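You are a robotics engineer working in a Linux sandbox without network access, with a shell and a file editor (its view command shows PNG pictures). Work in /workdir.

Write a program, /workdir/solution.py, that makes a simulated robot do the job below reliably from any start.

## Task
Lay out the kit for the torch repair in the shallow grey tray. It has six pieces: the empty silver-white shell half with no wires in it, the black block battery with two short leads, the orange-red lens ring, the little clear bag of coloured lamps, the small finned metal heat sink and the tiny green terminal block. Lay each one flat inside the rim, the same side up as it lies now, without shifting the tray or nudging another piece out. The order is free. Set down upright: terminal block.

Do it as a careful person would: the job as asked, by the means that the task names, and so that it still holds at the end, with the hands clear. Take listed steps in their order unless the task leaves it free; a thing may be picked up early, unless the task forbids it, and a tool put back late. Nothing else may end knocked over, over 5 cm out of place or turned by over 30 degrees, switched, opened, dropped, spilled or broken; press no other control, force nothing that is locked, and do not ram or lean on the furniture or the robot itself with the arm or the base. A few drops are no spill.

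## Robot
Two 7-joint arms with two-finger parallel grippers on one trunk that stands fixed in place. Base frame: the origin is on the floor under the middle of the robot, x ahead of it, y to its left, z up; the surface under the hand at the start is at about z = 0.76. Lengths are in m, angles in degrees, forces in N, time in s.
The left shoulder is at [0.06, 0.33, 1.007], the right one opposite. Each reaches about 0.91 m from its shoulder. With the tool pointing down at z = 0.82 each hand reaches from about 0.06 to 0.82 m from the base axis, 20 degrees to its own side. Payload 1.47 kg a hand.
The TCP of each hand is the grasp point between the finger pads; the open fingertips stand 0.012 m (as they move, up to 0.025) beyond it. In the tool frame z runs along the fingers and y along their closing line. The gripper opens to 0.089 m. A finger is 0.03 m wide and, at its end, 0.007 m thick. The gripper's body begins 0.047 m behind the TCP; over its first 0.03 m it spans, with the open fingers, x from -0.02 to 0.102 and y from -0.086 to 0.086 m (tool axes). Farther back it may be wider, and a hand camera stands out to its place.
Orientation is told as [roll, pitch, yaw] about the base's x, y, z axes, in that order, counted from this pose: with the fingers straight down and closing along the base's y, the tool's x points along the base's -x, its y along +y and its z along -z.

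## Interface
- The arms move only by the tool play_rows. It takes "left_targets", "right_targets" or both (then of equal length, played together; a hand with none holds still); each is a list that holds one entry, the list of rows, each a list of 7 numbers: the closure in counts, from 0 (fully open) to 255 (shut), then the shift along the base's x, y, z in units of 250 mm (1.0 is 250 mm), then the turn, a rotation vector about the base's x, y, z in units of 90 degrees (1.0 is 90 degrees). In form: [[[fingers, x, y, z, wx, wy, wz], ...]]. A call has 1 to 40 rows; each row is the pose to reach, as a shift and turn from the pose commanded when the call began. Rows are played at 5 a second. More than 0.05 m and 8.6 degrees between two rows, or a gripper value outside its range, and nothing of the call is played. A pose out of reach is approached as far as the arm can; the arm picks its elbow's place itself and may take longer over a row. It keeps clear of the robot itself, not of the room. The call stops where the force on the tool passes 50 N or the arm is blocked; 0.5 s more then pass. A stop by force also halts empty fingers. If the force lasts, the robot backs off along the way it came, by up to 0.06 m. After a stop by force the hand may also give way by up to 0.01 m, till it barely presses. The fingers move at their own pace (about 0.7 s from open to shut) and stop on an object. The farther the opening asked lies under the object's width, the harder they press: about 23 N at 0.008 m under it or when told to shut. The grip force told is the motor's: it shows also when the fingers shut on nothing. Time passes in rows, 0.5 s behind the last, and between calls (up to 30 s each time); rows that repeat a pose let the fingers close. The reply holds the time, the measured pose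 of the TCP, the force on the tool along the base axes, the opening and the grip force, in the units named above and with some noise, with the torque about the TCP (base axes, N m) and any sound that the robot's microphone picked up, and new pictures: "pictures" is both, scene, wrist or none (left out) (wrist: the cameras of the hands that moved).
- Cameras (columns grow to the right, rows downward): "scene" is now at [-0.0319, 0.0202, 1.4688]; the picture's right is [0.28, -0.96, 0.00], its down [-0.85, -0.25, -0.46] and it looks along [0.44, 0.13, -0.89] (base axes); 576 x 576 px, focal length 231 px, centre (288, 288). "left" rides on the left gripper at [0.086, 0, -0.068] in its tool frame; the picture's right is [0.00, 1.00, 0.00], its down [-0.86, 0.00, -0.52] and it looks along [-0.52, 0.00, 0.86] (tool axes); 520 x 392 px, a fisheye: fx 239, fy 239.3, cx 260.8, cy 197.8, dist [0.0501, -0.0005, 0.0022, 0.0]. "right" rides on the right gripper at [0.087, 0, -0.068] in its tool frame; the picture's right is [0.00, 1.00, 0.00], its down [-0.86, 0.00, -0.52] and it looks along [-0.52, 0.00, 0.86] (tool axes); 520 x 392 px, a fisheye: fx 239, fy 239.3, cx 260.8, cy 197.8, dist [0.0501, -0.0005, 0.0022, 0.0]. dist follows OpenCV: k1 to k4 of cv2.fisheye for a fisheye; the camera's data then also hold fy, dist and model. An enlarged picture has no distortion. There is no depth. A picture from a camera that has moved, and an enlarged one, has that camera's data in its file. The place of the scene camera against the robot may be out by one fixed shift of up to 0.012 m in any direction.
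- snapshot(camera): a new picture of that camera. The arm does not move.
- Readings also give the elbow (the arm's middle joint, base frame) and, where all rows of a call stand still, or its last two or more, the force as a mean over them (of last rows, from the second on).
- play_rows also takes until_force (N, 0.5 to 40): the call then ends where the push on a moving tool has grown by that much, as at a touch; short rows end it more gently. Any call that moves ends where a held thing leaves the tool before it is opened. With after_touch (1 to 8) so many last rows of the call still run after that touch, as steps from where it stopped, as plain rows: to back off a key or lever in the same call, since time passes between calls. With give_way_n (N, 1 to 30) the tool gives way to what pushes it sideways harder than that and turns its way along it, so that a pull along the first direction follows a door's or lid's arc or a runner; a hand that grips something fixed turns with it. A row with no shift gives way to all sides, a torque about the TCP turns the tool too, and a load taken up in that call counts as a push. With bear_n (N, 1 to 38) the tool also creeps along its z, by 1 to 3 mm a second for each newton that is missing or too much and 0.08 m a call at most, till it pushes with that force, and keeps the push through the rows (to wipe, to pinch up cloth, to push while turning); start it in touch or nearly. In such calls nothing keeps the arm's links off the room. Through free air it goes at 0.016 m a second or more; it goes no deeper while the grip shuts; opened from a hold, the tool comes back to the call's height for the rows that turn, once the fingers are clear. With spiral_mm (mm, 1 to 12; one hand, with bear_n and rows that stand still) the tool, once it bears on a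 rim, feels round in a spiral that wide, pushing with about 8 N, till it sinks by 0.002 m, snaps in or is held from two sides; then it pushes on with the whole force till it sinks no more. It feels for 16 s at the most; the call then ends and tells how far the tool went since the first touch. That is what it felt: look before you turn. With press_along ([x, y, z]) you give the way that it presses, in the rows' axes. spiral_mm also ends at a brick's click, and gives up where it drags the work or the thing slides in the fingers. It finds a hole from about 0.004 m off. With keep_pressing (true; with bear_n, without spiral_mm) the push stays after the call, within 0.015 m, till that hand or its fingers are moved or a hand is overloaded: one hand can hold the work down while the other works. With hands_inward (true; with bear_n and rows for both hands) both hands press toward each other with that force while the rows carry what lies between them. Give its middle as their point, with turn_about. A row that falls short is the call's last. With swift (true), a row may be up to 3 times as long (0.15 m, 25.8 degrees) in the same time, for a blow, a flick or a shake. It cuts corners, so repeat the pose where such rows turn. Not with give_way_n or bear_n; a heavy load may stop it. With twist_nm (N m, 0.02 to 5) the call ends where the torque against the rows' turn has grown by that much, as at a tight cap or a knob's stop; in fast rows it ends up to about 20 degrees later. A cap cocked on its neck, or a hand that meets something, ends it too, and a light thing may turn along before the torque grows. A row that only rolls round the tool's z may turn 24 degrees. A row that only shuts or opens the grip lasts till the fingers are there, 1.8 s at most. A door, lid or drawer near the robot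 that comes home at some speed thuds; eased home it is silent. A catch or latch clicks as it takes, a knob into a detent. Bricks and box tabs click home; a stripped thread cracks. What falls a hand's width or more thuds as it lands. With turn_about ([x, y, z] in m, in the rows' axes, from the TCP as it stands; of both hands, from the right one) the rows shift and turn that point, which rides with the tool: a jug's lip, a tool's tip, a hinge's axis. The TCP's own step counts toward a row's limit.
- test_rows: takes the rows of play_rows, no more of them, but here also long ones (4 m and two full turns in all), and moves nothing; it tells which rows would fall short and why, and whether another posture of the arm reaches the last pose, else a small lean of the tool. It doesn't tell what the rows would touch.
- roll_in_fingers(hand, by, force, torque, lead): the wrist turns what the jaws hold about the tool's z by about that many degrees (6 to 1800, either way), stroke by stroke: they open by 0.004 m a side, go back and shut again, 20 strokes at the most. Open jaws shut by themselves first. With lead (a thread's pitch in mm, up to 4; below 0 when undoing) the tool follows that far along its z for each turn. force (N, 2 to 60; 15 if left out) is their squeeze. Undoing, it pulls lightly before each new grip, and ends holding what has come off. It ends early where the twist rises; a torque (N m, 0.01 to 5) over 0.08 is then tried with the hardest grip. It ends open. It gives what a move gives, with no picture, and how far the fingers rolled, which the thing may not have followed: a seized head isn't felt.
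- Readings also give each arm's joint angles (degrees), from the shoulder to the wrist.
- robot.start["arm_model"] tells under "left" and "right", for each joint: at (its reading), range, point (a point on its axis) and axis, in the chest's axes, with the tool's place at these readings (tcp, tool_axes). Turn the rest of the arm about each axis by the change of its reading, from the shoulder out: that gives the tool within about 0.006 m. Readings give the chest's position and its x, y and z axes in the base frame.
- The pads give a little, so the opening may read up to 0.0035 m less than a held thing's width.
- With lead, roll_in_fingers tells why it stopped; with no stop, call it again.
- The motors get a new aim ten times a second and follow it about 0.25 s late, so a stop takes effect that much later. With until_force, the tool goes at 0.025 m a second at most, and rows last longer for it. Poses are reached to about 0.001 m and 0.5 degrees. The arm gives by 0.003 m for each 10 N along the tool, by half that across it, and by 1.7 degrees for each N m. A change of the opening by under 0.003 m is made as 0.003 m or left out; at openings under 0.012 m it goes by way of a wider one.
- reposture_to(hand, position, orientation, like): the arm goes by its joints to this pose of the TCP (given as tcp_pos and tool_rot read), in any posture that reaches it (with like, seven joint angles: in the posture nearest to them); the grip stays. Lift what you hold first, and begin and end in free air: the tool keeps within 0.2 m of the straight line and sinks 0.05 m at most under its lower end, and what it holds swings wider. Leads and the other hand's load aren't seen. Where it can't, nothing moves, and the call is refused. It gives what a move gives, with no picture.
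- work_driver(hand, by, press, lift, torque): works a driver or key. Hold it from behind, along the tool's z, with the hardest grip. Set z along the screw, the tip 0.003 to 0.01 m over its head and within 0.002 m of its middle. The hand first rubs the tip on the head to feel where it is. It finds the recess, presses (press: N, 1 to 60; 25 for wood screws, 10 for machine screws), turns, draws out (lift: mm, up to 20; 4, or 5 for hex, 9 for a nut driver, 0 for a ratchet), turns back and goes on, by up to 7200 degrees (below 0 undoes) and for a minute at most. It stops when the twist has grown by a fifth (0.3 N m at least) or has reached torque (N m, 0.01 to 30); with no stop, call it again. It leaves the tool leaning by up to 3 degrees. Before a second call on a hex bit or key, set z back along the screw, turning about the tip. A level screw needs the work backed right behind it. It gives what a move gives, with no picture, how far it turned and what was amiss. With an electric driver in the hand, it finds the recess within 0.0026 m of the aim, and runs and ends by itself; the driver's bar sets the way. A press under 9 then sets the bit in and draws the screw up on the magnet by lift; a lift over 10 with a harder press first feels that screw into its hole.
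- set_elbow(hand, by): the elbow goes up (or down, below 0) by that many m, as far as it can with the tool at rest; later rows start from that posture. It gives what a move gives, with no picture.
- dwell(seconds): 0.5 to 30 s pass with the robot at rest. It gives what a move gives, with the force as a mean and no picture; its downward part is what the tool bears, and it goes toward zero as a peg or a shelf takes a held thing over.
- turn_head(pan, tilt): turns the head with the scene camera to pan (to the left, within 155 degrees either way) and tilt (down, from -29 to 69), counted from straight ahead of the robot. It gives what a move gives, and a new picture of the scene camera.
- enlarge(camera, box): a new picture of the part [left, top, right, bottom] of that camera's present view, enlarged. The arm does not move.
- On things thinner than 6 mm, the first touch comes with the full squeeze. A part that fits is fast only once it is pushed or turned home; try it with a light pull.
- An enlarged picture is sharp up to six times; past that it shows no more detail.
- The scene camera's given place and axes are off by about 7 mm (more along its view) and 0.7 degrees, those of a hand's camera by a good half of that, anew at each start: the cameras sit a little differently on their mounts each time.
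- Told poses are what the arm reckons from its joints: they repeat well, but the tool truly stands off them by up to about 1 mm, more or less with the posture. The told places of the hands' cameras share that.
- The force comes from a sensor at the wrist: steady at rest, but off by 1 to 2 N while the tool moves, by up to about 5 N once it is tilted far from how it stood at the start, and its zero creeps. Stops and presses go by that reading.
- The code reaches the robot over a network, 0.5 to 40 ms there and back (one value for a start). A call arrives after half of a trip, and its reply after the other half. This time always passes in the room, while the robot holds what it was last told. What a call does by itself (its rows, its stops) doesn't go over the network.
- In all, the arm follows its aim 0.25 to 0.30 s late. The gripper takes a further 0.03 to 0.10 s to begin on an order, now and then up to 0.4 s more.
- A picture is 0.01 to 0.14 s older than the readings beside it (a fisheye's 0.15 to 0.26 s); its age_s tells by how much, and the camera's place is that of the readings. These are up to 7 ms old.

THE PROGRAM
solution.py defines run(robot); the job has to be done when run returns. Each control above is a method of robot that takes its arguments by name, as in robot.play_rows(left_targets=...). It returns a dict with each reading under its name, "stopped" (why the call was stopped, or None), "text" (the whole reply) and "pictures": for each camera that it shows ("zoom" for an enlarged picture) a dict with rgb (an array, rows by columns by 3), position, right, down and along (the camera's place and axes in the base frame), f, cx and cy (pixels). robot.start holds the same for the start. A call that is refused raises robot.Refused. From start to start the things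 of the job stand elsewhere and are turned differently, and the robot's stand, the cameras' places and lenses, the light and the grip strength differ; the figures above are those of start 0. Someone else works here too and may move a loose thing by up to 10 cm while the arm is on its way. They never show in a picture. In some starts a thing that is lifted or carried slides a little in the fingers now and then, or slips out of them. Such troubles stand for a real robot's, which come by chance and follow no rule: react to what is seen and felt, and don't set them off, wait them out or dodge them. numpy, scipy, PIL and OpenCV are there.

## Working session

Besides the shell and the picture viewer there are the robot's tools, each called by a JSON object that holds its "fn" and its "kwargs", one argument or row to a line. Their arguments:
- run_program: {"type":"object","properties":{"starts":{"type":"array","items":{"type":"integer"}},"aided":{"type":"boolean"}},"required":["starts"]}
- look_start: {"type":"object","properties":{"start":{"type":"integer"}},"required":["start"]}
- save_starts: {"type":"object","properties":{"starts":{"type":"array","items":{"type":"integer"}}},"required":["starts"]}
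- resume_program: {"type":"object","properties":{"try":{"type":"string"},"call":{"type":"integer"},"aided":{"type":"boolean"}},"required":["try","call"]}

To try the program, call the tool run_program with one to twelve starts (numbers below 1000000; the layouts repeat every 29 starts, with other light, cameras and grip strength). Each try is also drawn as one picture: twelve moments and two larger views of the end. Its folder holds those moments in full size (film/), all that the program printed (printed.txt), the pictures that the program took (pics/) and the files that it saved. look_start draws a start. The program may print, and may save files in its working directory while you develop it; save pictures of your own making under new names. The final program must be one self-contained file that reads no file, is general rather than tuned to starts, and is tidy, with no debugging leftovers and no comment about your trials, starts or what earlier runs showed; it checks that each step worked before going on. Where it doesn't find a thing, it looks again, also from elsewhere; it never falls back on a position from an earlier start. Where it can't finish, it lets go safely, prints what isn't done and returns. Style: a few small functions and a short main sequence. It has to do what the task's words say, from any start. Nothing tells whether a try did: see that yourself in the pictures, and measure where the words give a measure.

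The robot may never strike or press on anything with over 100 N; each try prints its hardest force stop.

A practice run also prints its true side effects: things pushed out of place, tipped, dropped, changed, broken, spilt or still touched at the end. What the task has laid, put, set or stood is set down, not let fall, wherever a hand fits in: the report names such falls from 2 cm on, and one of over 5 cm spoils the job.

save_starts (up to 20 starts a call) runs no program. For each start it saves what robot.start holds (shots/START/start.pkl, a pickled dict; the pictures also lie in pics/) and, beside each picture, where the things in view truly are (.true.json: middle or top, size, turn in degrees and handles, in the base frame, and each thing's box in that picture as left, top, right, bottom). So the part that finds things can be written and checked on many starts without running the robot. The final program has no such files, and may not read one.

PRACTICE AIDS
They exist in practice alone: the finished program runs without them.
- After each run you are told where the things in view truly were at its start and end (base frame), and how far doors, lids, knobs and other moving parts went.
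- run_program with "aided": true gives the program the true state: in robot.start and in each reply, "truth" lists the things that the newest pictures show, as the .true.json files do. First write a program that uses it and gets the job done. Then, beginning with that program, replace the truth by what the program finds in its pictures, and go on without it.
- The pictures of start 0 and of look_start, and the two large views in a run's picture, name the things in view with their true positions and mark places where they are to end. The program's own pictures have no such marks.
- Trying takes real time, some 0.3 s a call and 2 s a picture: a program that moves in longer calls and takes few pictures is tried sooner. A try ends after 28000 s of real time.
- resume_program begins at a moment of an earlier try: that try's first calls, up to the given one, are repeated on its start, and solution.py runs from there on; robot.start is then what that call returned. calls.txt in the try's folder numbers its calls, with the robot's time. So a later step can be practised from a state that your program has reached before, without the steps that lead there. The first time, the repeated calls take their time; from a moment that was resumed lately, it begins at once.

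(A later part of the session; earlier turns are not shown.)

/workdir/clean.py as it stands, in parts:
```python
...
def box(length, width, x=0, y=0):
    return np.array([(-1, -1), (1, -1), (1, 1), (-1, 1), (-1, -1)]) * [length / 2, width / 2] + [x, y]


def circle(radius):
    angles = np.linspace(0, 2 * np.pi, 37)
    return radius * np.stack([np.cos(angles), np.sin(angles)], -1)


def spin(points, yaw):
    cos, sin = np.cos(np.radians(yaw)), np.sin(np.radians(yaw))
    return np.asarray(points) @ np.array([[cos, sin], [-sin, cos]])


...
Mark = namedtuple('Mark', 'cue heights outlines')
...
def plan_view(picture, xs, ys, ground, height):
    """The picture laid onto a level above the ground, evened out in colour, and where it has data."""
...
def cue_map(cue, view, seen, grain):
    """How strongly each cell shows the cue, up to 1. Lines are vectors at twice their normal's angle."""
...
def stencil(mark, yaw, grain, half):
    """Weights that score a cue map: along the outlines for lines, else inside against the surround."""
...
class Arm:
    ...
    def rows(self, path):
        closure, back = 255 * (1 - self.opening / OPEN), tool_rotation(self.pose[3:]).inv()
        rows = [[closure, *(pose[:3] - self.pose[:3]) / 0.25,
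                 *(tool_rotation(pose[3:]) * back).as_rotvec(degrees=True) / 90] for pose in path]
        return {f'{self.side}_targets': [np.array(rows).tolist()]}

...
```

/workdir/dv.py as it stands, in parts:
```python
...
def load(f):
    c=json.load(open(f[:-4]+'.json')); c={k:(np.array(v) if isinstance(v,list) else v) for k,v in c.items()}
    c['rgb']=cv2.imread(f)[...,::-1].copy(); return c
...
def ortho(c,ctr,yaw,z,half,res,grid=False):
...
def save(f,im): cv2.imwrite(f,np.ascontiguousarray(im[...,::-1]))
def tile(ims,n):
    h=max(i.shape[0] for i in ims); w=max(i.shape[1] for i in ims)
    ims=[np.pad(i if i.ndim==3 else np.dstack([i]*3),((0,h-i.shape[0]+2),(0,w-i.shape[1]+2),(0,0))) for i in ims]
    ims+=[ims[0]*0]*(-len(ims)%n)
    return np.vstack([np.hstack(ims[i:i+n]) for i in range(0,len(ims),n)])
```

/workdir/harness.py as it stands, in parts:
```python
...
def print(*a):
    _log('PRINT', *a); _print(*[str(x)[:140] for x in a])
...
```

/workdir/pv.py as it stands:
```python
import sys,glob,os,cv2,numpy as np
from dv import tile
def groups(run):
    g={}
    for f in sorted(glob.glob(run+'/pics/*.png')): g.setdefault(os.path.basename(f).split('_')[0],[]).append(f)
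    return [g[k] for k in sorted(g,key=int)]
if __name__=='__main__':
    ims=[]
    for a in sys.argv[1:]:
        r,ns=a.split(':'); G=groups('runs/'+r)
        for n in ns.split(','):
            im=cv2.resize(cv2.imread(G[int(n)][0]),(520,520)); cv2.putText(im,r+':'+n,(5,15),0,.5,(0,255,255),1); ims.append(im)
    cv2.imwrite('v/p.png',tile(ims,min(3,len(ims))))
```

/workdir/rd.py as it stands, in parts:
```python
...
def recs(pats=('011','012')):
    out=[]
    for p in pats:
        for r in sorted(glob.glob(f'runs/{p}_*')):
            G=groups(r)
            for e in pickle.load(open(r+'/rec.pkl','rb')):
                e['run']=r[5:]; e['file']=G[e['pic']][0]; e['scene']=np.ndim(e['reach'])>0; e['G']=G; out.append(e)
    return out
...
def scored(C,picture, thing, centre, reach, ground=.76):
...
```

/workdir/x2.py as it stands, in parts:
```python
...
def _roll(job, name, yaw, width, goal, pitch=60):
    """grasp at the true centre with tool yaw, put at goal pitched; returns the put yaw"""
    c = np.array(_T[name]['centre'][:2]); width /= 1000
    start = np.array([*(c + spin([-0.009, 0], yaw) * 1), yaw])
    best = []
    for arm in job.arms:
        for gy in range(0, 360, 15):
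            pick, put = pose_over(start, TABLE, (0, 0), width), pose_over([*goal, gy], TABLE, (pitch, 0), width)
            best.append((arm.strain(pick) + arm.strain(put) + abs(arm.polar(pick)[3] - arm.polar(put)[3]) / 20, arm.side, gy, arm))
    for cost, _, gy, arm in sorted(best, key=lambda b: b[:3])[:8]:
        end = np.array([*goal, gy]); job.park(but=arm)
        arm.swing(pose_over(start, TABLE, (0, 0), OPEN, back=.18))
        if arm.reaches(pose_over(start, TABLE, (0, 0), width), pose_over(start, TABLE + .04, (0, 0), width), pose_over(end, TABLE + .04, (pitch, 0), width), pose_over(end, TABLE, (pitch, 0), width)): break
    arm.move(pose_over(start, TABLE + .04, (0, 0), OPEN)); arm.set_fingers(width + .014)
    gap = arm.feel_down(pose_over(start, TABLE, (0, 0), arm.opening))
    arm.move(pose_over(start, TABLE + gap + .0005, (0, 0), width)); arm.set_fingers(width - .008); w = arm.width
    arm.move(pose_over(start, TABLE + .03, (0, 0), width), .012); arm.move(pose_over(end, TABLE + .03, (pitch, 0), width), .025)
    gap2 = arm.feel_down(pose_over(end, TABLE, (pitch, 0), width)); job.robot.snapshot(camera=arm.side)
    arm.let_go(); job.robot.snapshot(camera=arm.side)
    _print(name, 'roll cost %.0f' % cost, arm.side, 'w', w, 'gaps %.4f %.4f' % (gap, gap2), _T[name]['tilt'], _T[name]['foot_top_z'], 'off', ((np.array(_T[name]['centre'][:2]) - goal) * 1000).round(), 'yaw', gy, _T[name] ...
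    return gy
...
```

{"fn": "run_program", "kwargs": {
  "starts": [18],
  "aided": true
}}

```text
start 18: the program ran to its end; ended at 624 s after 637 calls; force stops 0; side effects: none; picture: runs/016_start18/film.png
truly, at the start (base frame, m): lens ring middle [0.78, 0.037, 0.765], turned -90.0 degrees; parts tray top [0.317, 0.106, 0.764], turned -91.0 degrees; upper torch shell middle [0.433, 0.384, 0.771], turned 50.0 degrees; torch battery middle [0.346, -0.036, 0.77], turned -7.0 degrees; small parts bag middle [0.48, -0.121, 0.766], turned 38.0 degrees; used heat sink middle [0.395, -0.165, 0.766], turned -174.0 degrees; terminal block middle [0.464, -0.295, 0.766], turned 65.0 degrees; parts tray middle [0.317, 0.106, 0.772], turned -91.0 degrees; stylus middle [0.57, -0.101, 0.764], turned 75.0 degrees; block battery middle [0.555, -0.279, 0.768], turned 82.0 degrees; volume knob middle [0.608, 0.314, 0.771], turned to 70.0 degrees (shut 0.0, open 270.0); bass knob middle [0.604, 0.333, 0.771], turned to -0.0 degrees (shut -135.0, open 135.0); treble knob middle [0.599, 0.352, 0.771], turned to 50.0 degrees (shut -135.0, open 135.0); circuit board middle [0.655, -0.195, 0.767], turned -84.0 degrees; phone middle [0.651, 0.236, 0.764], turned -78.0 degrees; glass fuse middle [0.556, -0.36, 0.763], turned -75.0 degrees
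truly, at the end (base frame, m): lens ring middle [0.78, 0.037, 0.765], turned -90.0 degrees; parts tray top [0.317, 0.106, 0.764], turned -91.0 degrees; upper torch shell middle [0.433, 0.384, 0.771], turned 50.0 degrees; torch battery middle [0.346, -0.036, 0.77], turned -7.0 degrees; small parts bag middle [0.48, -0.121, 0.766], turned 38.0 degrees; used heat sink middle [0.386, -0.162, 0.766], turned 165.0 degrees; terminal block middle [0.456, -0.29, 0.766], turned -120.0 degrees; block battery middle [0.555, -0.279, 0.768], turned 82.0 degrees; glass fuse middle [0.556, -0.36, 0.763], turned -75.0 degrees; red probe middle [0.612, -0.316, 0.765], turned 90.0 degrees; black probe middle [0.662, -0.316, 0.766], turned 90.0 degrees; stylus middle [0.57, -0.101, 0.764], turned 75.0 degrees; circuit board middle [0.655, -0.195, 0.767], turned -84.0 degrees; red probe lead middle [0.607, -0.498, 0.766]; black probe lead middle [0.693, -0.416, 0.766]; black probe plug middle [0.711, -0.475, 0.797], turned -90.0 degrees
truly, parts that move: volume knob turns from 0 (shut) to 270 (open) degrees: 70 at the start, 70 to 70 on the way, 70 at the end; bass knob turns from -135 (shut) to 135 (open) degrees: -0 at the start, -0 to -0 on the way, -0 at the end; treble knob turns from -135 (shut) to 135 (open) degrees: 50 at the start, 50 to 50 on the way, 50 at the end; cell tester sliding contact slides from 0 (shut) to 12 (open) mm: 0 at the start, 0 to 0 on the way, 0 at the end; pocket torch switch slides from 0 (shut) to 6 (open) mm: -0 at the start, -0 to -0 on the way, -0 at the end; red clip jaw turns from 0 (shut) to 14 (open) degrees: -0 at the start, -0 to -0 on the way, -0 at the end
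heat sink roll cost 23 right w 0.0221 gaps 0.0000 0.0058 90 [0.76, 0.78] off [ -3. -12.] yaw 255 165.0
heat sink roll cost 31 left w 0.0221 gaps -0.0002 0.0006 0 [0.76, 0.773] off [-2.  7.] yaw 105 -165.0
heat sink roll cost 20 right w 0.02 gaps -0.0001 0.0093 90 [0.76, 0.782] off [-10.   3.] yaw 165 -15.0
heat sink roll cost 19 right w 0.02 gaps -0.0000 0.0004 150 [0.76, 0.782] off [-10.   3.] yaw 165 -15.0
heat sink roll cost 19 right w 0.02 gaps 0.0001 0.0054 90 [0.76, 0.782] off [-14.   4.] yaw 165 -15.0
heat sink roll cost 19 right w 0.02 gaps -0.0002 0.0007 0 [0.76, 0.773] off [-9.  3.] yaw 165 165.0
terminal block roll cost 21 right w 0.0099 gaps 0.0002 0.0035 90 [0.76, 0.78] off [-11. -12.] yaw 225 45.0
terminal block roll cost 51 right w 0.0099 gaps 0.0000 0.0004 0 [0.76, 0.773] off [-7.  4.] yaw 150 150.0
terminal block roll cost 38 right w 0.02 gaps 0.0002 -0.0001 90 [0.76, 0.77] off [-5.  3.] yaw 150 -120.0
terminal block roll cost 20 right w 0.02 gaps -0.0000 0.0001 180 [0.76, 0.773] off [-9.  4.] yaw 150 -120.0
terminal block roll cost 20 right w 0.02 gaps -0.0000 -0.0001 90 [0.76, 0.77] off [-5.  2.] yaw 150 -121.0
terminal block roll cost 20 right w 0.02 gaps -0.0001 0.0007 0 [0.76, 0.773] off [-8.  5.] yaw 150 -120.0
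```

```bash
cd /workdir && cat > sd.py <<'EOF'
import glob,pickle,cv2,numpy as np
from pv import groups
def data(pats):
    out=[]
    for p in pats:
        for r in sorted(glob.glob(f'runs/{p}_*')):
            G=groups(r)
            for e in pickle.load(open(r+'/data.pkl','rb')): e['run']=r[5:]; e['file']=G[e['pic']][0]; e['scene']=False; out.append(e)
    return out
if __name__=='__main__':
    from dv import tile
    D=data(['016']); ims=[]
    for e in D:
        if e['kind']=='close':
            im=cv2.imread(e['file']); h=len(im); im=cv2.resize(im[h//4:-h//4,h//4:-h//4],(220,220)); cv2.putText(im,'%s %d'%(e['stance'],e['pic']),(2,12),0,.4,(0,255,255),1); ims.append(im)
    cv2.imwrite('v/p.png',tile(ims,6))
EOF
python3 sd.py
```

```text
(no output)
```

View /workdir/v/p.png

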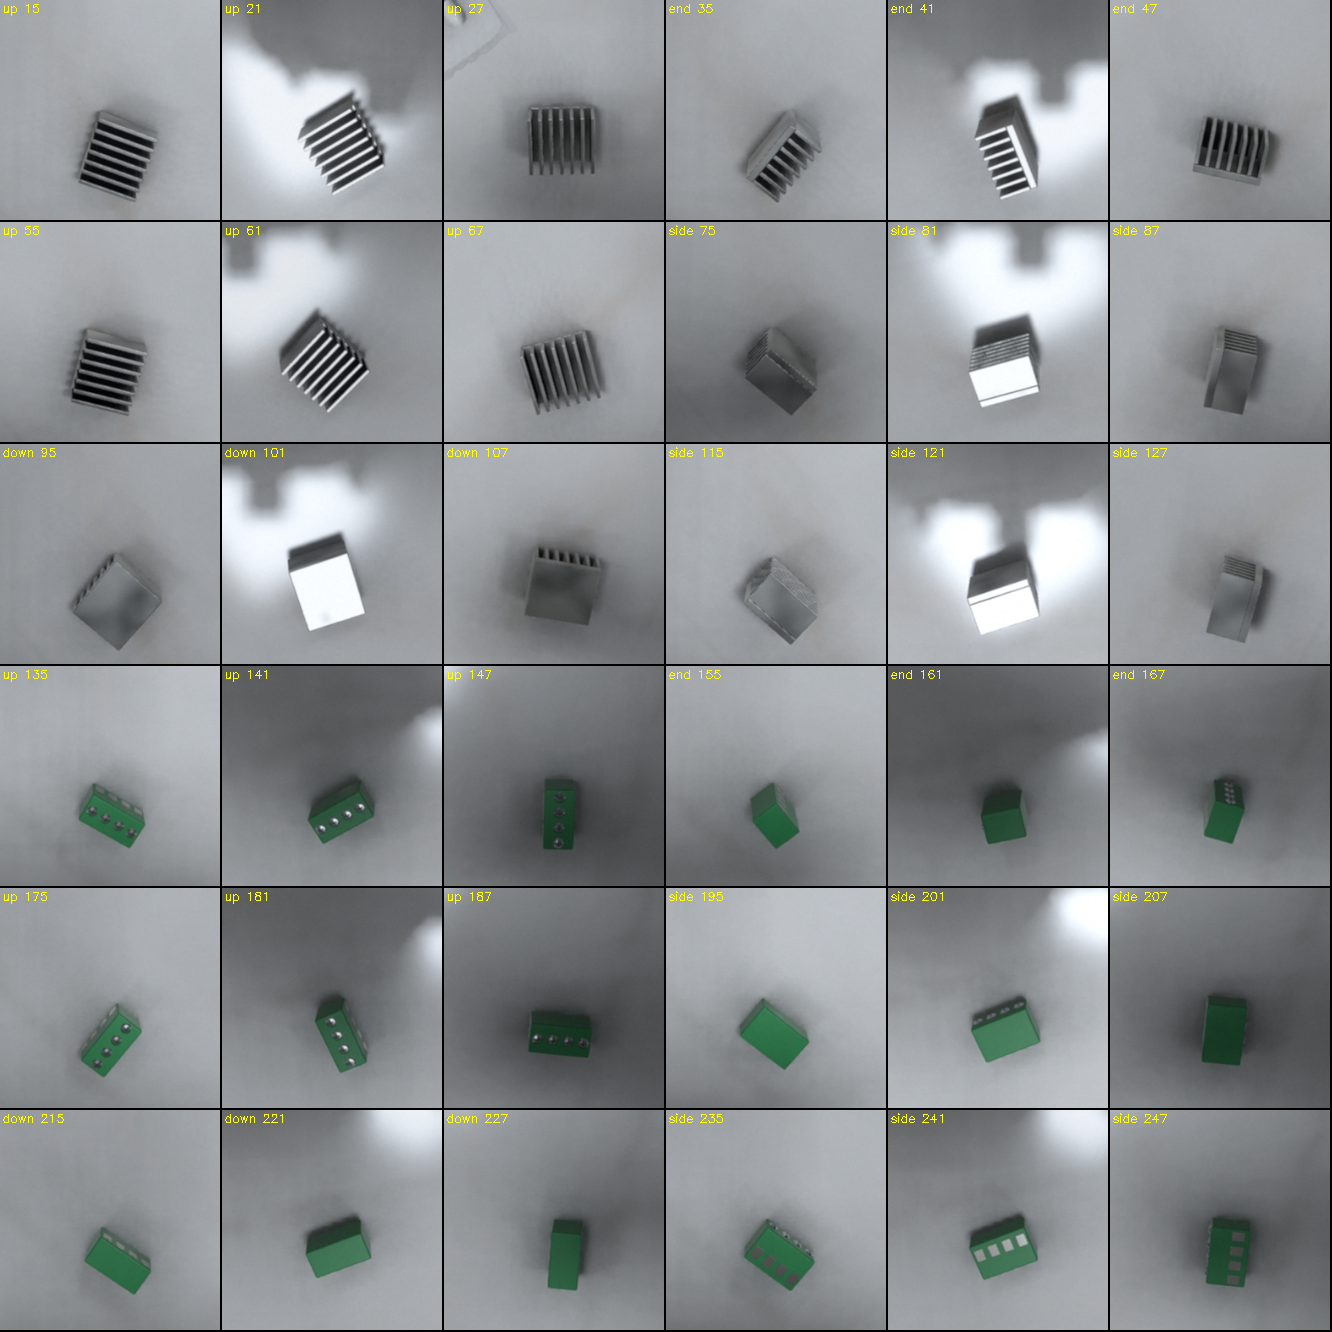

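```bash
cd /workdir && python3 - <<'EOF'
from sd import *; from dv import tile, ortho, save; from rd import pic
D=data(['016']); ims=[]
for e in D:
    if e['kind']=='hover' and e['pic'] in (29,49,43,89,83,103,149,137,237,243,249,169):
        t=e['truth']; im=ortho(pic(e),t['centre'],e['yaw'],t['foot_top_z'][1],.02,.0001,True); cv2.putText(im,'%s %d'%(e['stance'],e['pic']),(2,12),0,.5,(255,255,0),1); ims.append(cv2.resize(im,(330,330)))
save('v/p.png',tile(ims,4))
EOF
```

```text
(no output)
```

View /workdir/v/p.png

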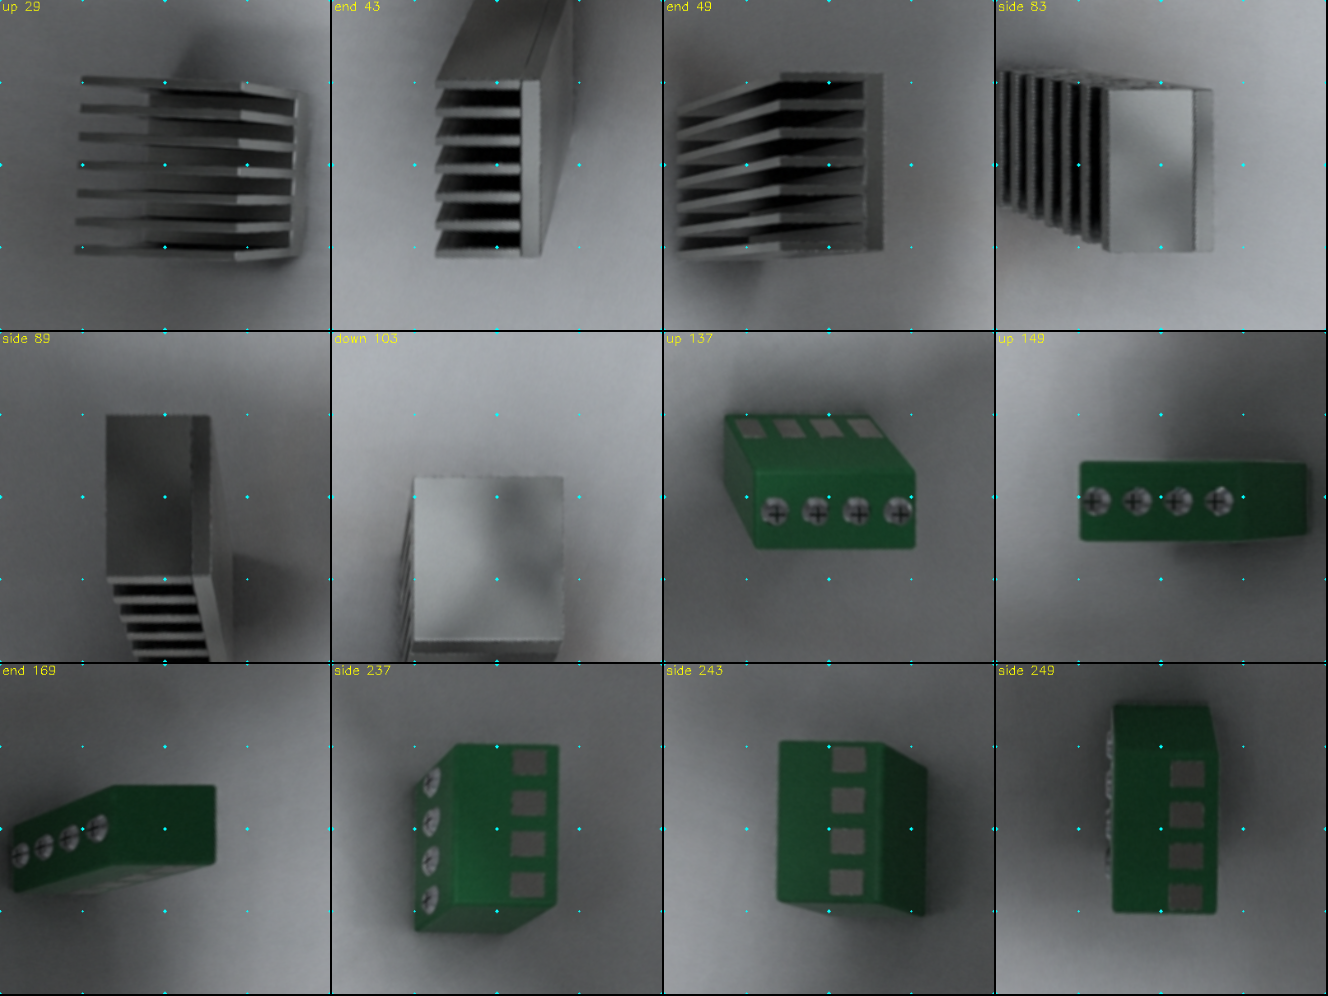

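{"fn": "run_program", "kwargs": {
  "starts": [13,4,17],
  "aided": true
}}

```text
start 13: the program ran to its end; ended at 406 s after 418 calls; force stops 0; side effects: terminal block tipped; used heat sink tipped; picture: runs/017_start13/film.png
truly, at the start (base frame, m): lens ring middle [0.73, 0.037, 0.765], turned -90.0 degrees; parts tray top [0.403, 0.084, 0.764], turned -6.0 degrees; upper torch shell middle [0.287, 0.442, 0.771], turned 11.0 degrees; torch battery middle [0.368, -0.162, 0.77], turned -63.0 degrees; small parts bag middle [0.4, -0.321, 0.766], turned -76.0 degrees; used heat sink middle [0.346, -0.051, 0.766], turned 167.0 degrees; terminal block middle [0.228, -0.224, 0.766], turned 117.0 degrees; phone middle [0.601, 0.236, 0.764], turned -78.0 degrees; black test lead middle [0.7, 0.254, 0.765]; small black clip jaw middle [0.685, 0.143, 0.767], turned to -0.0 degrees (shut 0.0, open 14.0); red clip jaw middle [0.63, 0.121, 0.767], turned to -0.0 degrees (shut 0.0, open 14.0); red torch lead middle [0.65, 0.094, 0.775]; volume knob middle [0.558, 0.314, 0.771], turned to 70.0 degrees (shut 0.0, open 270.0); amplifier middle [0.607, 0.345, 0.77], turned 102.0 degrees; bass knob middle [0.554, 0.333, 0.771], turned to -0.0 degrees (shut -135.0, open 135.0); black lamp wire middle [0.639, 0.063, 0.782]
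truly, at the end (base frame, m): lens ring middle [0.73, 0.037, 0.765], turned -90.0 degrees; parts tray top [0.403, 0.084, 0.764], turned -6.0 degrees; upper torch shell middle [0.287, 0.442, 0.771], turned 11.0 degrees; torch battery middle [0.368, -0.162, 0.77], turned -63.0 degrees; small parts bag middle [0.4, -0.321, 0.766], turned -76.0 degrees; used heat sink middle [0.331, -0.051, 0.77], turned 179.0 degrees; terminal block middle [0.232, -0.239, 0.77], turned 105.0 degrees; torch tail cap middle [0.57, 0.52, 0.844], turned -90.0 degrees; pocket torch middle [0.57, 0.52, 0.798], turned -90.0 degrees; red probe lead middle [0.557, -0.498, 0.766]; cell tester sliding contact middle [0.59, 0.695, 0.79], slid to 0.0 (shut 0.0, open 0.012); cell tester middle [0.61, 0.655, 0.776], turned -90.0 degrees; rechargeable cell middle [0.555, 0.792, 0.771], turned -91.0 degrees; glass fuse middle [0.506, -0.36, 0.763], turned -75.0 degrees; screw jar lid middle [0.66, -0.82, 0.979], turned -90.0 degrees; screw jar middle [0.66, -0.82, 0.939], turned -90.0 degrees
truly, parts that move: small black clip jaw turns from 0 (shut) to 14 (open) degrees: -0 at the start, -0 to -0 on the way, -0 at the end; red clip jaw turns from 0 (shut) to 14 (open) degrees: -0 at the start, -0 to -0 on the way, -0 at the end; volume knob turns from 0 (shut) to 270 (open) degrees: 70 at the start, 70 to 70 on the way, 70 at the end; bass knob turns from -135 (shut) to 135 (open) degrees: -0 at the start, -0 to -0 on the way, -0 at the end; pocket torch switch slides from 0 (shut) to 6 (open) mm: -0 at the start, -0 to -0 on the way, -0 at the end; cell tester sliding contact slides from 0 (shut) to 12 (open) mm: 0 at the start, 0 to 0 on the way, 0 at the end
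heat sink roll cost 22 right w 0.0221 gaps -0.0003 0.0033 0 [0.76, 0.773] off [0. 5.] yaw 270 180.0
heat sink roll cost 25 left w 0.0221 gaps -0.0005 0.0057 90 [0.76, 0.78] off [-3.  8.] yaw 105 -168.0
heat sink roll cost 22 right w 0.0132 gaps -0.0001 0.0045 90 [0.76, 0.782] off [-20.  -1.] yaw 180 -93.0
heat sink roll cost 20 right w 0.0132 gaps -0.0000 0.0030 90 [0.76, 0.78] off [-14.  -1.] yaw 180 0.0
heat sink roll cost 20 right w 0.0132 gaps -0.0000 0.0025 90 [0.76, 0.782] off [-15.   0.] yaw 180 155.0
heat sink roll cost 20 right w 0.0132 gaps -0.0000 0.0004 90 [0.76, 0.78] off [-15.   0.] yaw 180 179.0
terminal block roll cost 82 right w 0.01 gaps -0.0003 0.0035 90 [0.76, 0.78] off [  4. -15.] yaw 285 105.0
terminal block it found no way there; nothing moved

start 4: the program ran to its end; ended at 636 s after 593 calls; force stops 0; side effects: terminal block tipped; picture: runs/017_start4/film.png
truly, at the start (base frame, m): lens ring middle [0.73, 0.037, 0.765], turned -90.0 degrees; parts tray top [0.282, 0.102, 0.764], turned 179.0 degrees; upper torch shell middle [0.44, 0.494, 0.771], turned 115.0 degrees; torch battery middle [0.406, -0.183, 0.77], turned -139.0 degrees; small parts bag middle [0.248, -0.271, 0.766], turned -53.0 degrees; used heat sink middle [0.252, -0.123, 0.766], turned 84.0 degrees; terminal block middle [0.277, -0.212, 0.766], turned 132.0 degrees; stylus middle [0.52, -0.1, 0.764], turned 75.0 degrees; block battery middle [0.505, -0.279, 0.768], turned 82.0 degrees; circuit board middle [0.605, -0.195, 0.767], turned -84.0 degrees; torch reflector middle [0.611, 0.043, 0.777], turned -58.0 degrees; volume knob middle [0.558, 0.314, 0.771], turned to 70.0 degrees (shut 0.0, open 270.0); bass knob middle [0.554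, 0.333, 0.771], turned to -0.0 degrees (shut -135.0, open 135.0); red probe middle [0.562, -0.316, 0.765], turned 90.0 degrees; treble knob middle [0.549, 0.352, 0.771], turned to 50.0 degrees (shut -135.0, open 135.0); phone middle [0.601, 0.237, 0.764], turned -78.0 degrees
truly, at the end (base frame, m): parts tray top [0.282, 0.102, 0.764], turned 179.0 degrees; torch battery middle [0.406, -0.183, 0.77], turned -139.0 degrees; small parts bag middle [0.246, -0.274, 0.766], turned -58.0 degrees; used heat sink middle [0.257, -0.129, 0.766], turned 135.0 degrees; terminal block middle [0.276, -0.202, 0.766], turned -165.0 degrees; block battery middle [0.505, -0.279, 0.768], turned 82.0 degrees; stylus middle [0.52, -0.1, 0.764], turned 75.0 degrees; glass fuse middle [0.506, -0.36, 0.763], turned -75.0 degrees; red probe middle [0.562, -0.316, 0.765], turned 90.0 degrees; parts tray middle [0.282, 0.102, 0.772], turned 179.0 degrees; circuit board middle [0.605, -0.195, 0.767], turned -84.0 degrees; black probe middle [0.612, -0.316, 0.766], turned 90.0 degrees; red probe lead middle [0.558, -0.498, 0.766]; screw jar lid middle [0.66, -0.82, 0.979], turned -90.0 degrees; black probe lead middle [0.644, -0.416, 0.766]; screw jar middle [0.66, -0.82, 0.939], turned -90.0 degrees
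truly, parts that move: volume knob turns from 0 (shut) to 270 (open) degrees: 70 at the start, 70 to 70 on the way, 70 at the end; bass knob turns from -135 (shut) to 135 (open) degrees: -0 at the start, -0 to -0 on the way, -0 at the end; treble knob turns from -135 (shut) to 135 (open) degrees: 50 at the start, 50 to 50 on the way, 50 at the end; pocket torch switch slides from 0 (shut) to 6 (open) mm: -0 at the start, -0 to -0 on the way, -0 at the end; cell tester sliding contact slides from 0 (shut) to 12 (open) mm: 0 at the start, 0 to 0 on the way, 0 at the end
heat sink roll cost 36 left w 0.022 gaps -0.0003 0.0030 0 [0.76, 0.773] off [ 0. -6.] yaw 90 -180.0
heat sink roll cost 22 right w 0.022 gaps 0.0001 0.0044 0 [0.76, 0.773] off [-1.  3.] yaw 285 -165.0
heat sink roll cost 26 left w 0.0202 gaps -0.0000 0.0046 0 [0.76, 0.773] off [ 4. -4.] yaw 135 135.0
heat sink roll cost 23 left w 0.0202 gaps -0.0003 0.0044 0 [0.76, 0.773] off [ 3. -3.] yaw 135 135.0
heat sink roll cost 23 left w 0.0202 gaps -0.0002 0.0040 0 [0.76, 0.773] off [ 5. -4.] yaw 135 135.0
heat sink roll cost 23 left w 0.0202 gaps -0.0001 0.0042 0 [0.76, 0.773] off [ 5. -6.] yaw 135 135.0
terminal block roll cost 27 right w 0.0101 gaps 0.0001 0.0029 90 [0.76, 0.78] off [-13.   7.] yaw 150 150.0
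terminal block roll cost 42 right w 0.0101 gaps 0.0000 -0.0001 0 [0.76, 0.773] off [ 0. -9.] yaw 270 90.0
terminal block roll cost 33 left w 0.0202 gaps 0.0075 0.0020 90 [0.76, 0.77] off [ 0. -1.] yaw 105 -165.0
terminal block roll cost 28 left w 0.0202 gaps -0.0001 0.0007 180 [0.76, 0.773] off [-2.  9.] yaw 105 -165.0
terminal block stopped in row 1 (left hand): the held thing left the tool; the commanded pose is now the measured one

start 17: the program ran to its end; ended at 361 s after 372 calls; force stops 0; side effects: used heat sink tipped; picture: runs/017_start17/film.png
truly, at the start (base frame, m): lens ring middle [0.73, 0.037, 0.765], turned -90.0 degrees; parts tray top [0.354, 0.108, 0.764], turned -27.0 degrees; upper torch shell middle [0.433, 0.311, 0.771], turned -91.0 degrees; torch battery middle [0.377, -0.167, 0.77], turned 45.0 degrees; small parts bag middle [0.332, -0.319, 0.766], turned -127.0 degrees; used heat sink middle [0.416, -0.098, 0.766], turned 22.0 degrees; terminal block middle [0.443, -0.244, 0.766], turned -19.0 degrees; stylus middle [0.52, -0.101, 0.764], turned 75.0 degrees; block battery middle [0.505, -0.279, 0.768], turned 82.0 degrees; parts tray middle [0.354, 0.108, 0.772], turned -27.0 degrees; circuit board middle [0.605, -0.195, 0.767], turned -84.0 degrees; red probe middle [0.562, -0.316, 0.765], turned 90.0 degrees; volume knob middle [0.558, 0.314, 0.771], turned to 70.0 degrees (shut 0.0, open 270.0); glass fuse middle [0.506, -0.36, 0.763], turned -75.0 degrees; bass knob middle [0.554, 0.333, 0.771], turned to -0.0 degrees (shut -135.0, open 135.0); phone middle [0.601, 0.236, 0.764], turned -78.0 degrees
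truly, at the end (base frame, m): lens ring middle [0.73, 0.037, 0.765], turned -90.0 degrees; parts tray top [0.354, 0.108, 0.764], turned -27.0 degrees; upper torch shell middle [0.433, 0.311, 0.771], turned -91.0 degrees; torch battery middle [0.377, -0.167, 0.77], turned 45.0 degrees; small parts bag middle [0.332, -0.319, 0.766], turned -127.0 degrees; used heat sink middle [0.481, -0.138, 0.77], turned 62.0 degrees; terminal block middle [0.438, -0.252, 0.766], turned -30.0 degrees; block battery middle [0.505, -0.279, 0.768], turned 82.0 degrees; glass fuse middle [0.506, -0.36, 0.763], turned -75.0 degrees; red probe middle [0.562, -0.316, 0.765], turned 90.0 degrees; stylus middle [0.52, -0.101, 0.764], turned 75.0 degrees; circuit board middle [0.605, -0.195, 0.767], turned -84.0 degrees; black probe middle [0.612, -0.316, 0.766], turned 90.0 degrees; black probe lead middle [0.643, -0.416, 0.766]; red probe lead middle [0.557, -0.498, 0.766]; black probe plug middle [0.661, -0.475, 0.797], turned -90.0 degrees
truly, parts that move: volume knob turns from 0 (shut) to 270 (open) degrees: 70 at the start, 70 to 70 on the way, 70 at the end; bass knob turns from -135 (shut) to 135 (open) degrees: -0 at the start, -0 to -0 on the way, -0 at the end; pocket torch switch slides from 0 (shut) to 6 (open) mm: -0 at the start, -0 to -0 on the way, -0 at the end; cell tester sliding contact slides from 0 (shut) to 12 (open) mm: 0 at the start, 0 to 0 on the way, 0 at the end; red clip jaw turns from 0 (shut) to 14 (open) degrees: -0 at the start, -0 to -0 on the way, -0 at the end
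heat sink stopped in row 7 (right hand): the held thing left the tool; the commanded pose is now the measured one
terminal block roll cost 63 right w 0.0099 gaps -0.0004 0.0049 90 [0.76, 0.78] off [ -7. -12.] yaw 240 -120.0
terminal block roll cost 44 right w 0.0099 gaps -0.0004 -0.0002 0 [0.76, 0.773] off [-5.  3.] yaw 150 -30.0
terminal block roll cost 21 right w 0.0201 gaps -0.0004 -0.0007 90 [0.76, 0.77] off [-3. -5.] yaw 240 -29.0
terminal block roll cost 21 right w 0.0201 gaps -0.0006 -0.0001 180 [0.76, 0.773] off [-4. -9.] yaw 240 -30.0
terminal block roll cost 21 right w 0.0201 gaps -0.0005 -0.0008 90 [0.76, 0.77] off [-4. -6.] yaw 240 -30.0
terminal block roll cost 21 right w 0.0201 gaps -0.0005 0.0003 0 [0.76, 0.773] off [-5. -8.] yaw 240 -30.0
```

```bash
cd /workdir && cat > w1.py <<'EOF'
from sd import *; from rd import pic; import clean as C, sys
from clean import box, circle, spin, wrap, Rotation, product
from multiprocessing import Pool
cv2.setNumThreads(1)
COMB=[np.array([(y,-4.2),(y,6.5)]) for y in np.linspace(-10.5,10.5,13)]+[np.array([(-11,-4.2),(11,-4.2)])]
DET={'heat sink':{(2,1):C.FINS,(0,1):COMB,(0,-1):COMB},
     'terminal block':{(2,1):[circle(1.7)[::3]+[x,0] for x in(-7.5,-2.5,2.5,7.5)],(1,1):[box(3.2,4,x,-3.2) for x in(-7.5,-2.5,2.5,7.5)]}}
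TH={t.name:t for t in C.PIECES}
ST=[(0,0),(-90,0),(-90,90),(-90,180),(-90,270),(180,90)]
def rot(st): return Rotation.from_euler('zy',st[::-1],degrees=True).as_matrix()
def height(piece,st): return abs(rot(st)[2])@piece.size
def outlines(piece,st,eye):
    R=rot(st); out=[]
    for axis,sign in product(range(3),(1,-1)):
        if sign*(eye@R)[axis]>piece.size[axis]/2+P['vis']*np.linalg.norm(eye):
            for o in [box(*np.delete(piece.size,axis)),*DET[piece.name].get((axis,sign),[])]:
                p=np.insert(o,axis,sign*piece.size[axis]/2,1)@R.T
                out.append(eye[:2]+(p-eye)[:,:2]*eye[2]/(eye[2]-p[:,2:]))
    return out
P=dict(vis=0.0,pw=.5,grain=.5,c=0)
def scores(picture,piece,st,centre,reach,yaws,ground=.76):
    grain=P['grain']; half=int(26/grain); h=height(piece,st)/2
    n=int(reach*1000/grain)+half; xs,ys=(m+np.arange(-n,n+1)*grain/1000 for m in centre[:2])
    M=np.float32(C.cue_map('edge',*C.plan_view(picture,xs,ys,ground,h),grain))
    eye=1000*(picture['position']-[*centre[:2],ground])-[0,0,h]; out=[]
    for yaw in yaws:
        S=C.stencil(C.Mark('edge',[h],outlines(piece,st,np.array([*spin(eye[:2],-yaw),eye[2]]))),yaw,grain,half)
        L=(np.linalg.norm(S,axis=-1)>0).sum()*grain
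        r=cv2.matchTemplate(M,S,cv2.TM_CCORR); i,j=np.unravel_index(r.argmax(),r.shape)
        out.append((r[i,j],L,xs[j+half],ys[i+half],yaw))
    return np.array(out)
def label(e):
    t=e['truth']; top=round((t['foot_top_z'][1]-.76)*1000); w=TH[e['name']].size
    return 'up' if t['tilt']<20 else 'down' if t['tilt']>120 else 'end' if top==20 else 'side'
KIND=['up','end','side','end','side','down']
def job(e):
    c=np.array(e['truth']['centre'][:2]); Pc=pic(e)
    return np.array([scores(Pc,TH[e['name']],st,c,.007,np.arange(0,360,6)) for st in ST])
if __name__=='__main__':
    D=data(['016','017']); R=Pool().map(job,D,1); pickle.dump(R,open('w1.pkl','wb'))
EOF
time python3 w1.py; cat > w2.py <<'EOF'
from w1 import *
D=data(['016','017']); R=pickle.load(open('w1.pkl','rb'))
G={}
for e,r in zip(D,R): G.setdefault((e['run'],e['name'],tuple(e['truth']['centre']),e['truth']['tilt'],e['truth']['yaw'],e['kind']),[]).append((e,r))
for pw in (0,.25,.5,.75):
  for kind in('high','close','hover'):
    for name in DET:
      ok=[];ok1=[];mg=[];bad=[]
      for k,v in G.items():
        if k[-1]!=kind or k[1]!=name: continue
        lab=label(v[0][0]); s=[r[...,0]*r[...,1]**pw for _,r in v]; t=np.mean(s,0); b=t.max(1)
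        good=max(b[i] for i in range(6) if KIND[i]==lab); other=max(b[i] for i in range(6) if KIND[i]!=lab)
        ok.append(good>other); mg.append(good/other); ok1+=[KIND[x.max(1).argmax()]==lab for x in s]
        if good<other: bad.append(lab+'>'+KIND[b.argmax()])
      print(pw,kind,name,sum(ok),'/',len(ok),'single',sum(ok1),'/',len(ok1),'margin',np.percentile(mg,[0,20,50]).round(2),*bad)
EOF
python3 w2.py
```

```text
0 high heat sink 9 / 22 single 28 / 57 margin [0.87 0.94 0.99] up>side end>side up>side down>side up>side up>side end>side end>side up>side up>side up>side up>side up>side
0 high terminal block 11 / 19 single 32 / 57 margin [0.77 0.84 1.1 ] up>side up>down up>down up>down up>down up>down up>down down>side
0 close heat sink 13 / 22 single 34 / 57 margin [0.92 0.96 1.04] up>side down>side up>side end>side end>side up>side up>side up>side up>side
0 close terminal block 11 / 19 single 34 / 57 margin [0.75 0.8  1.14] up>down up>down up>down up>down up>down up>down up>down down>side
0 hover heat sink 19 / 19 single 54 / 57 margin [1.12 1.17 1.31]
0 hover terminal block 12 / 19 single 35 / 57 margin [0.87 0.9  1.3 ] up>down up>down up>down up>down up>down up>down up>down
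0.25 high heat sink 17 / 22 single 37 / 57 margin [0.86 1.   1.11] up>side down>side end>side end>side up>side
0.25 high terminal block 11 / 19 single 30 / 57 margin [0.83 0.92 1.1 ] up>side up>down up>down up>down up>down up>down up>down down>side
0.25 close heat sink 20 / 22 single 40 / 57 margin [0.9  1.05 1.17] down>side up>side
0.25 close terminal block 11 / 19 single 31 / 57 margin [0.83 0.87 1.14] up>down up>down up>down up>down up>down up>down up>down down>side
0.25 hover heat sink 19 / 19 single 54 / 57 margin [1.16 1.22 1.42]
0.25 hover terminal block 13 / 19 single 36 / 57 margin [0.94 0.96 1.26] up>down up>down up>down up>down up>down up>down
0.5 high heat sink 19 / 22 single 39 / 57 margin [0.77 1.07 1.2 ] down>side end>side up>side
0.5 high terminal block 14 / 19 single 34 / 57 margin [0.9  0.99 1.11] up>down up>down up>down up>down down>side
0.5 close heat sink 20 / 22 single 43 / 57 margin [0.82 1.1  1.25] down>side up>side
0.5 close terminal block 11 / 19 single 30 / 57 margin [0.91 0.93 1.15] up>down up>down up>down up>down up>down up>down up>down down>side
0.5 hover heat sink 19 / 19 single 51 / 57 margin [1.13 1.27 1.49]
0.5 hover terminal block 19 / 19 single 51 / 57 margin [1.01 1.03 1.18]
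0.75 high heat sink 20 / 22 single 41 / 57 margin [0.68 1.08 1.22] down>side end>side
0.75 high terminal block 17 / 19 single 37 / 57 margin [0.88 1.06 1.1 ] up>down down>side
0.75 close heat sink 20 / 22 single 44 / 57 margin [0.75 1.12 1.25] down>side up>side
0.75 close terminal block 17 / 19 single 35 / 57 margin [0.91 1.01 1.1 ] up>down down>side
0.75 hover heat sink 19 / 19 single 49 / 57 margin [1.02 1.32 1.51]
0.75 hover terminal block 19 / 19 single 55 / 57 margin [1.06 1.09 1.17]
real	2m33.123s
user	5m2.858s
sys	0m0.338s
```

```bash
cd /workdir && cat > w3.py <<'EOF'
from w1 import *; from rd import scored
def job(e):
    c=np.array(e['truth']['centre'][:2]); f=scored(C,pic(e),TH[e['name']],c,.115)
    g=[s for s,p in f if np.hypot(*(p[:2]-c))<.013]; b=[s for s,p in f if np.hypot(*(p[:2]-c))>=.02]
    return e['name'],label(e),max(g,default=0),max(b,default=0)
D=[e for e in data(['016','017']) if e['kind']=='high']; R=Pool().map(job,D,1)
for n in DET:
    for l in('up','end','side','down'):
        print(n,l,' '.join('%.2f/%.2f'%r[2:] for r in R if r[:2]==(n,l)))
EOF
python3 w3.py
```

```text
heat sink up 0.60/0.24 0.58/0.24 0.61/0.28 0.62/0.27 0.56/0.30 0.58/0.25 0.55/0.21 0.54/0.27 0.63/0.00 0.59/0.21 0.61/0.21 0.61/0.24 0.58/0.25 0.57/0.29 0.54/0.31 0.57/0.26 0.34/0.27 0.61/0.30 0.59/0.25 0.60/0.25 0.64/0.28 0.59/0.27 0.58/0.27 0.63/0.28 0.64/0.28 0.59/0.26 0.63/0.30 0.64/0.29 0.58/0.26 0.62/0.29 0.65/0.31 0.60/0.26 0.65/0.30
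heat sink end 0.27/0.29 0.34/0.32 0.56/0.42 0.26/0.21 0.36/0.22 0.47/0.21 0.47/0.21 0.39/0.26 0.22/0.21
heat sink side 0.29/0.27 0.29/0.29 0.27/0.25 0.27/0.26 0.27/0.31 0.27/0.25 0.28/0.21 0.35/0.27 0.33/0.20 0.25/0.20 0.24/0.28 0.26/0.19
heat sink down 0.22/0.26 0.00/0.30 0.00/0.25
terminal block up 0.70/0.00 0.68/0.00 0.76/0.00 0.76/0.00 0.71/0.00 0.76/0.00 0.72/0.00 0.53/0.00 0.75/0.00 0.77/0.00 0.66/0.00 0.73/0.00 0.79/0.00 0.68/0.00 0.69/0.00 0.76/0.00 0.58/0.00 0.78/0.00 0.78/0.00 0.59/0.00 0.84/0.00
terminal block end 0.60/0.00 0.54/0.00 0.57/0.04 0.59/0.04 0.55/0.00 0.58/0.02 0.56/0.08 0.48/0.00 0.58/0.07 0.54/0.06 0.44/0.02 0.60/0.14
terminal block side 0.81/0.00 0.78/0.00 0.75/0.00 0.79/0.00 0.68/0.00 0.73/0.03 0.81/0.00 0.78/0.00 0.83/0.00 0.81/0.00 0.65/0.00 0.84/0.00 0.78/0.05 0.65/0.00 0.89/0.00
terminal block down 0.74/0.00 0.75/0.00 0.81/0.00 0.71/0.00 0.71/0.00 0.79/0.00 0.80/0.00 0.52/0.00 0.76/0.16
```

```bash
cd /workdir && cat > w4.py <<'EOF'
from w1 import *; from rd import recs
P['grain']=.8
S=TH['heat sink']
def job(e):
    c=np.array(e['truth']['centre'][:2]) if 'stance' in e else e['true'][:2]; Pc=pic(e); out=[]
    ctr=c+[.013,-.021] if 'stance' in e else e['centre'][:2]
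    for d in product((-.09,-.03,.03,.09),repeat=2):
        for i in (0,1,2,5):
            r=scores(Pc,S,ST[i],ctr+d,.03,np.arange(0,360 if i in(1,2) else 180,10))
            out+=[(*x,i,np.hypot(*(x[2:4]-c))) for x in r]
    return np.array(out)
D=[e for e in data(['016','017']) if e['kind']=='high' and e['name']==S.name]
D=[e for i,e in enumerate(D) if label(e)!='up' or i%5==0]
D+=[e for e in recs(['015']) if e['run']=='015_start17' and e['name']==S.name and not e['scene'] and e['reach']==.115][:19]
if __name__=='__main__':
    R=Pool().map(job,D,1); pickle.dump(R,open('w4.pkl','wb'))
EOF
time python3 w4.py; cat > w5.py <<'EOF'
from w4 import *
R=pickle.load(open('w4.pkl','rb'))
for pw in (0,.25,.5):
    print('pw',pw); rows={}
    for e,r in zip(D,R):
        s=r[:,0]*(r[:,1]/200)**pw; g=s[r[:,-1]<.013]; b=s[r[:,-1]>.03]
        rows.setdefault(label(e) if 'stance' in e else 'run',[]).append('%.2f/%.2f'%(g.max(initial=0),b.max()))
    for k,v in rows.items(): print(' ',k,*v)
EOF
python3 w5.py
```

```text
pw 0
  up 0.70/0.51 0.56/0.53 0.39/0.54 0.60/0.43 0.69/0.64 0.65/0.51
  end 0.55/0.51 0.63/0.52 0.53/0.66 0.50/0.63 0.53/0.60 0.51/0.53 0.54/0.54 0.65/0.60 0.54/0.60
  side 0.49/0.46 0.57/0.53 0.46/0.67 0.45/0.51 0.62/0.46 0.37/0.47 0.50/0.60 0.52/0.58 0.52/0.62 0.47/0.56 0.43/0.57 0.59/0.61
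  down 0.54/0.50 0.64/0.54 0.46/0.59
  run 0.52/0.53 0.53/0.54 0.53/0.57 0.00/0.68 0.00/0.68 0.00/0.49 0.43/0.52 0.00/0.60 0.00/0.45 0.00/0.77 0.00/0.63 0.00/0.51 0.00/0.53 0.00/0.69 0.00/0.62 0.00/0.70 0.00/0.64 0.00/0.75 0.00/0.62
pw 0.25
  up 0.78/0.57 0.66/0.59 0.37/0.56 0.69/0.47 0.69/0.61 0.71/0.51
  end 0.57/0.56 0.62/0.52 0.56/0.67 0.44/0.67 0.57/0.56 0.57/0.59 0.62/0.58 0.69/0.58 0.59/0.62
  side 0.54/0.53 0.58/0.55 0.49/0.65 0.46/0.59 0.62/0.52 0.37/0.52 0.54/0.67 0.47/0.55 0.56/0.59 0.51/0.63 0.39/0.54 0.54/0.60
  down 0.55/0.59 0.60/0.56 0.53/0.55
  run 0.60/0.52 0.57/0.53 0.48/0.52 0.00/0.62 0.00/0.79 0.00/0.54 0.41/0.57 0.00/0.60 0.00/0.43 0.00/0.86 0.00/0.70 0.00/0.55 0.00/0.60 0.00/0.68 0.00/0.64 0.00/0.75 0.00/0.64 0.00/0.79 0.00/0.67
pw 0.5
  up 0.90/0.63 0.79/0.67 0.36/0.62 0.80/0.55 0.78/0.58 0.78/0.59
  end 0.60/0.63 0.66/0.65 0.61/0.67 0.44/0.71 0.62/0.65 0.64/0.66 0.71/0.63 0.74/0.62 0.65/0.71
  side 0.61/0.62 0.61/0.66 0.52/0.71 0.49/0.69 0.63/0.63 0.39/0.58 0.59/0.76 0.43/0.65 0.61/0.66 0.57/0.71 0.36/0.64 0.53/0.68
  down 0.57/0.69 0.56/0.68 0.60/0.62
  run 0.69/0.56 0.62/0.56 0.44/0.61 0.00/0.63 0.00/0.92 0.00/0.59 0.43/0.63 0.00/0.59 0.00/0.40 0.00/0.97 0.00/0.78 0.00/0.59 0.00/0.70 0.00/0.68 0.00/0.71 0.00/0.80 0.00/0.71 0.00/0.84 0.00/0.72
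real	1m57.012s
user	3m46.994s
sys	0m2.011s
```

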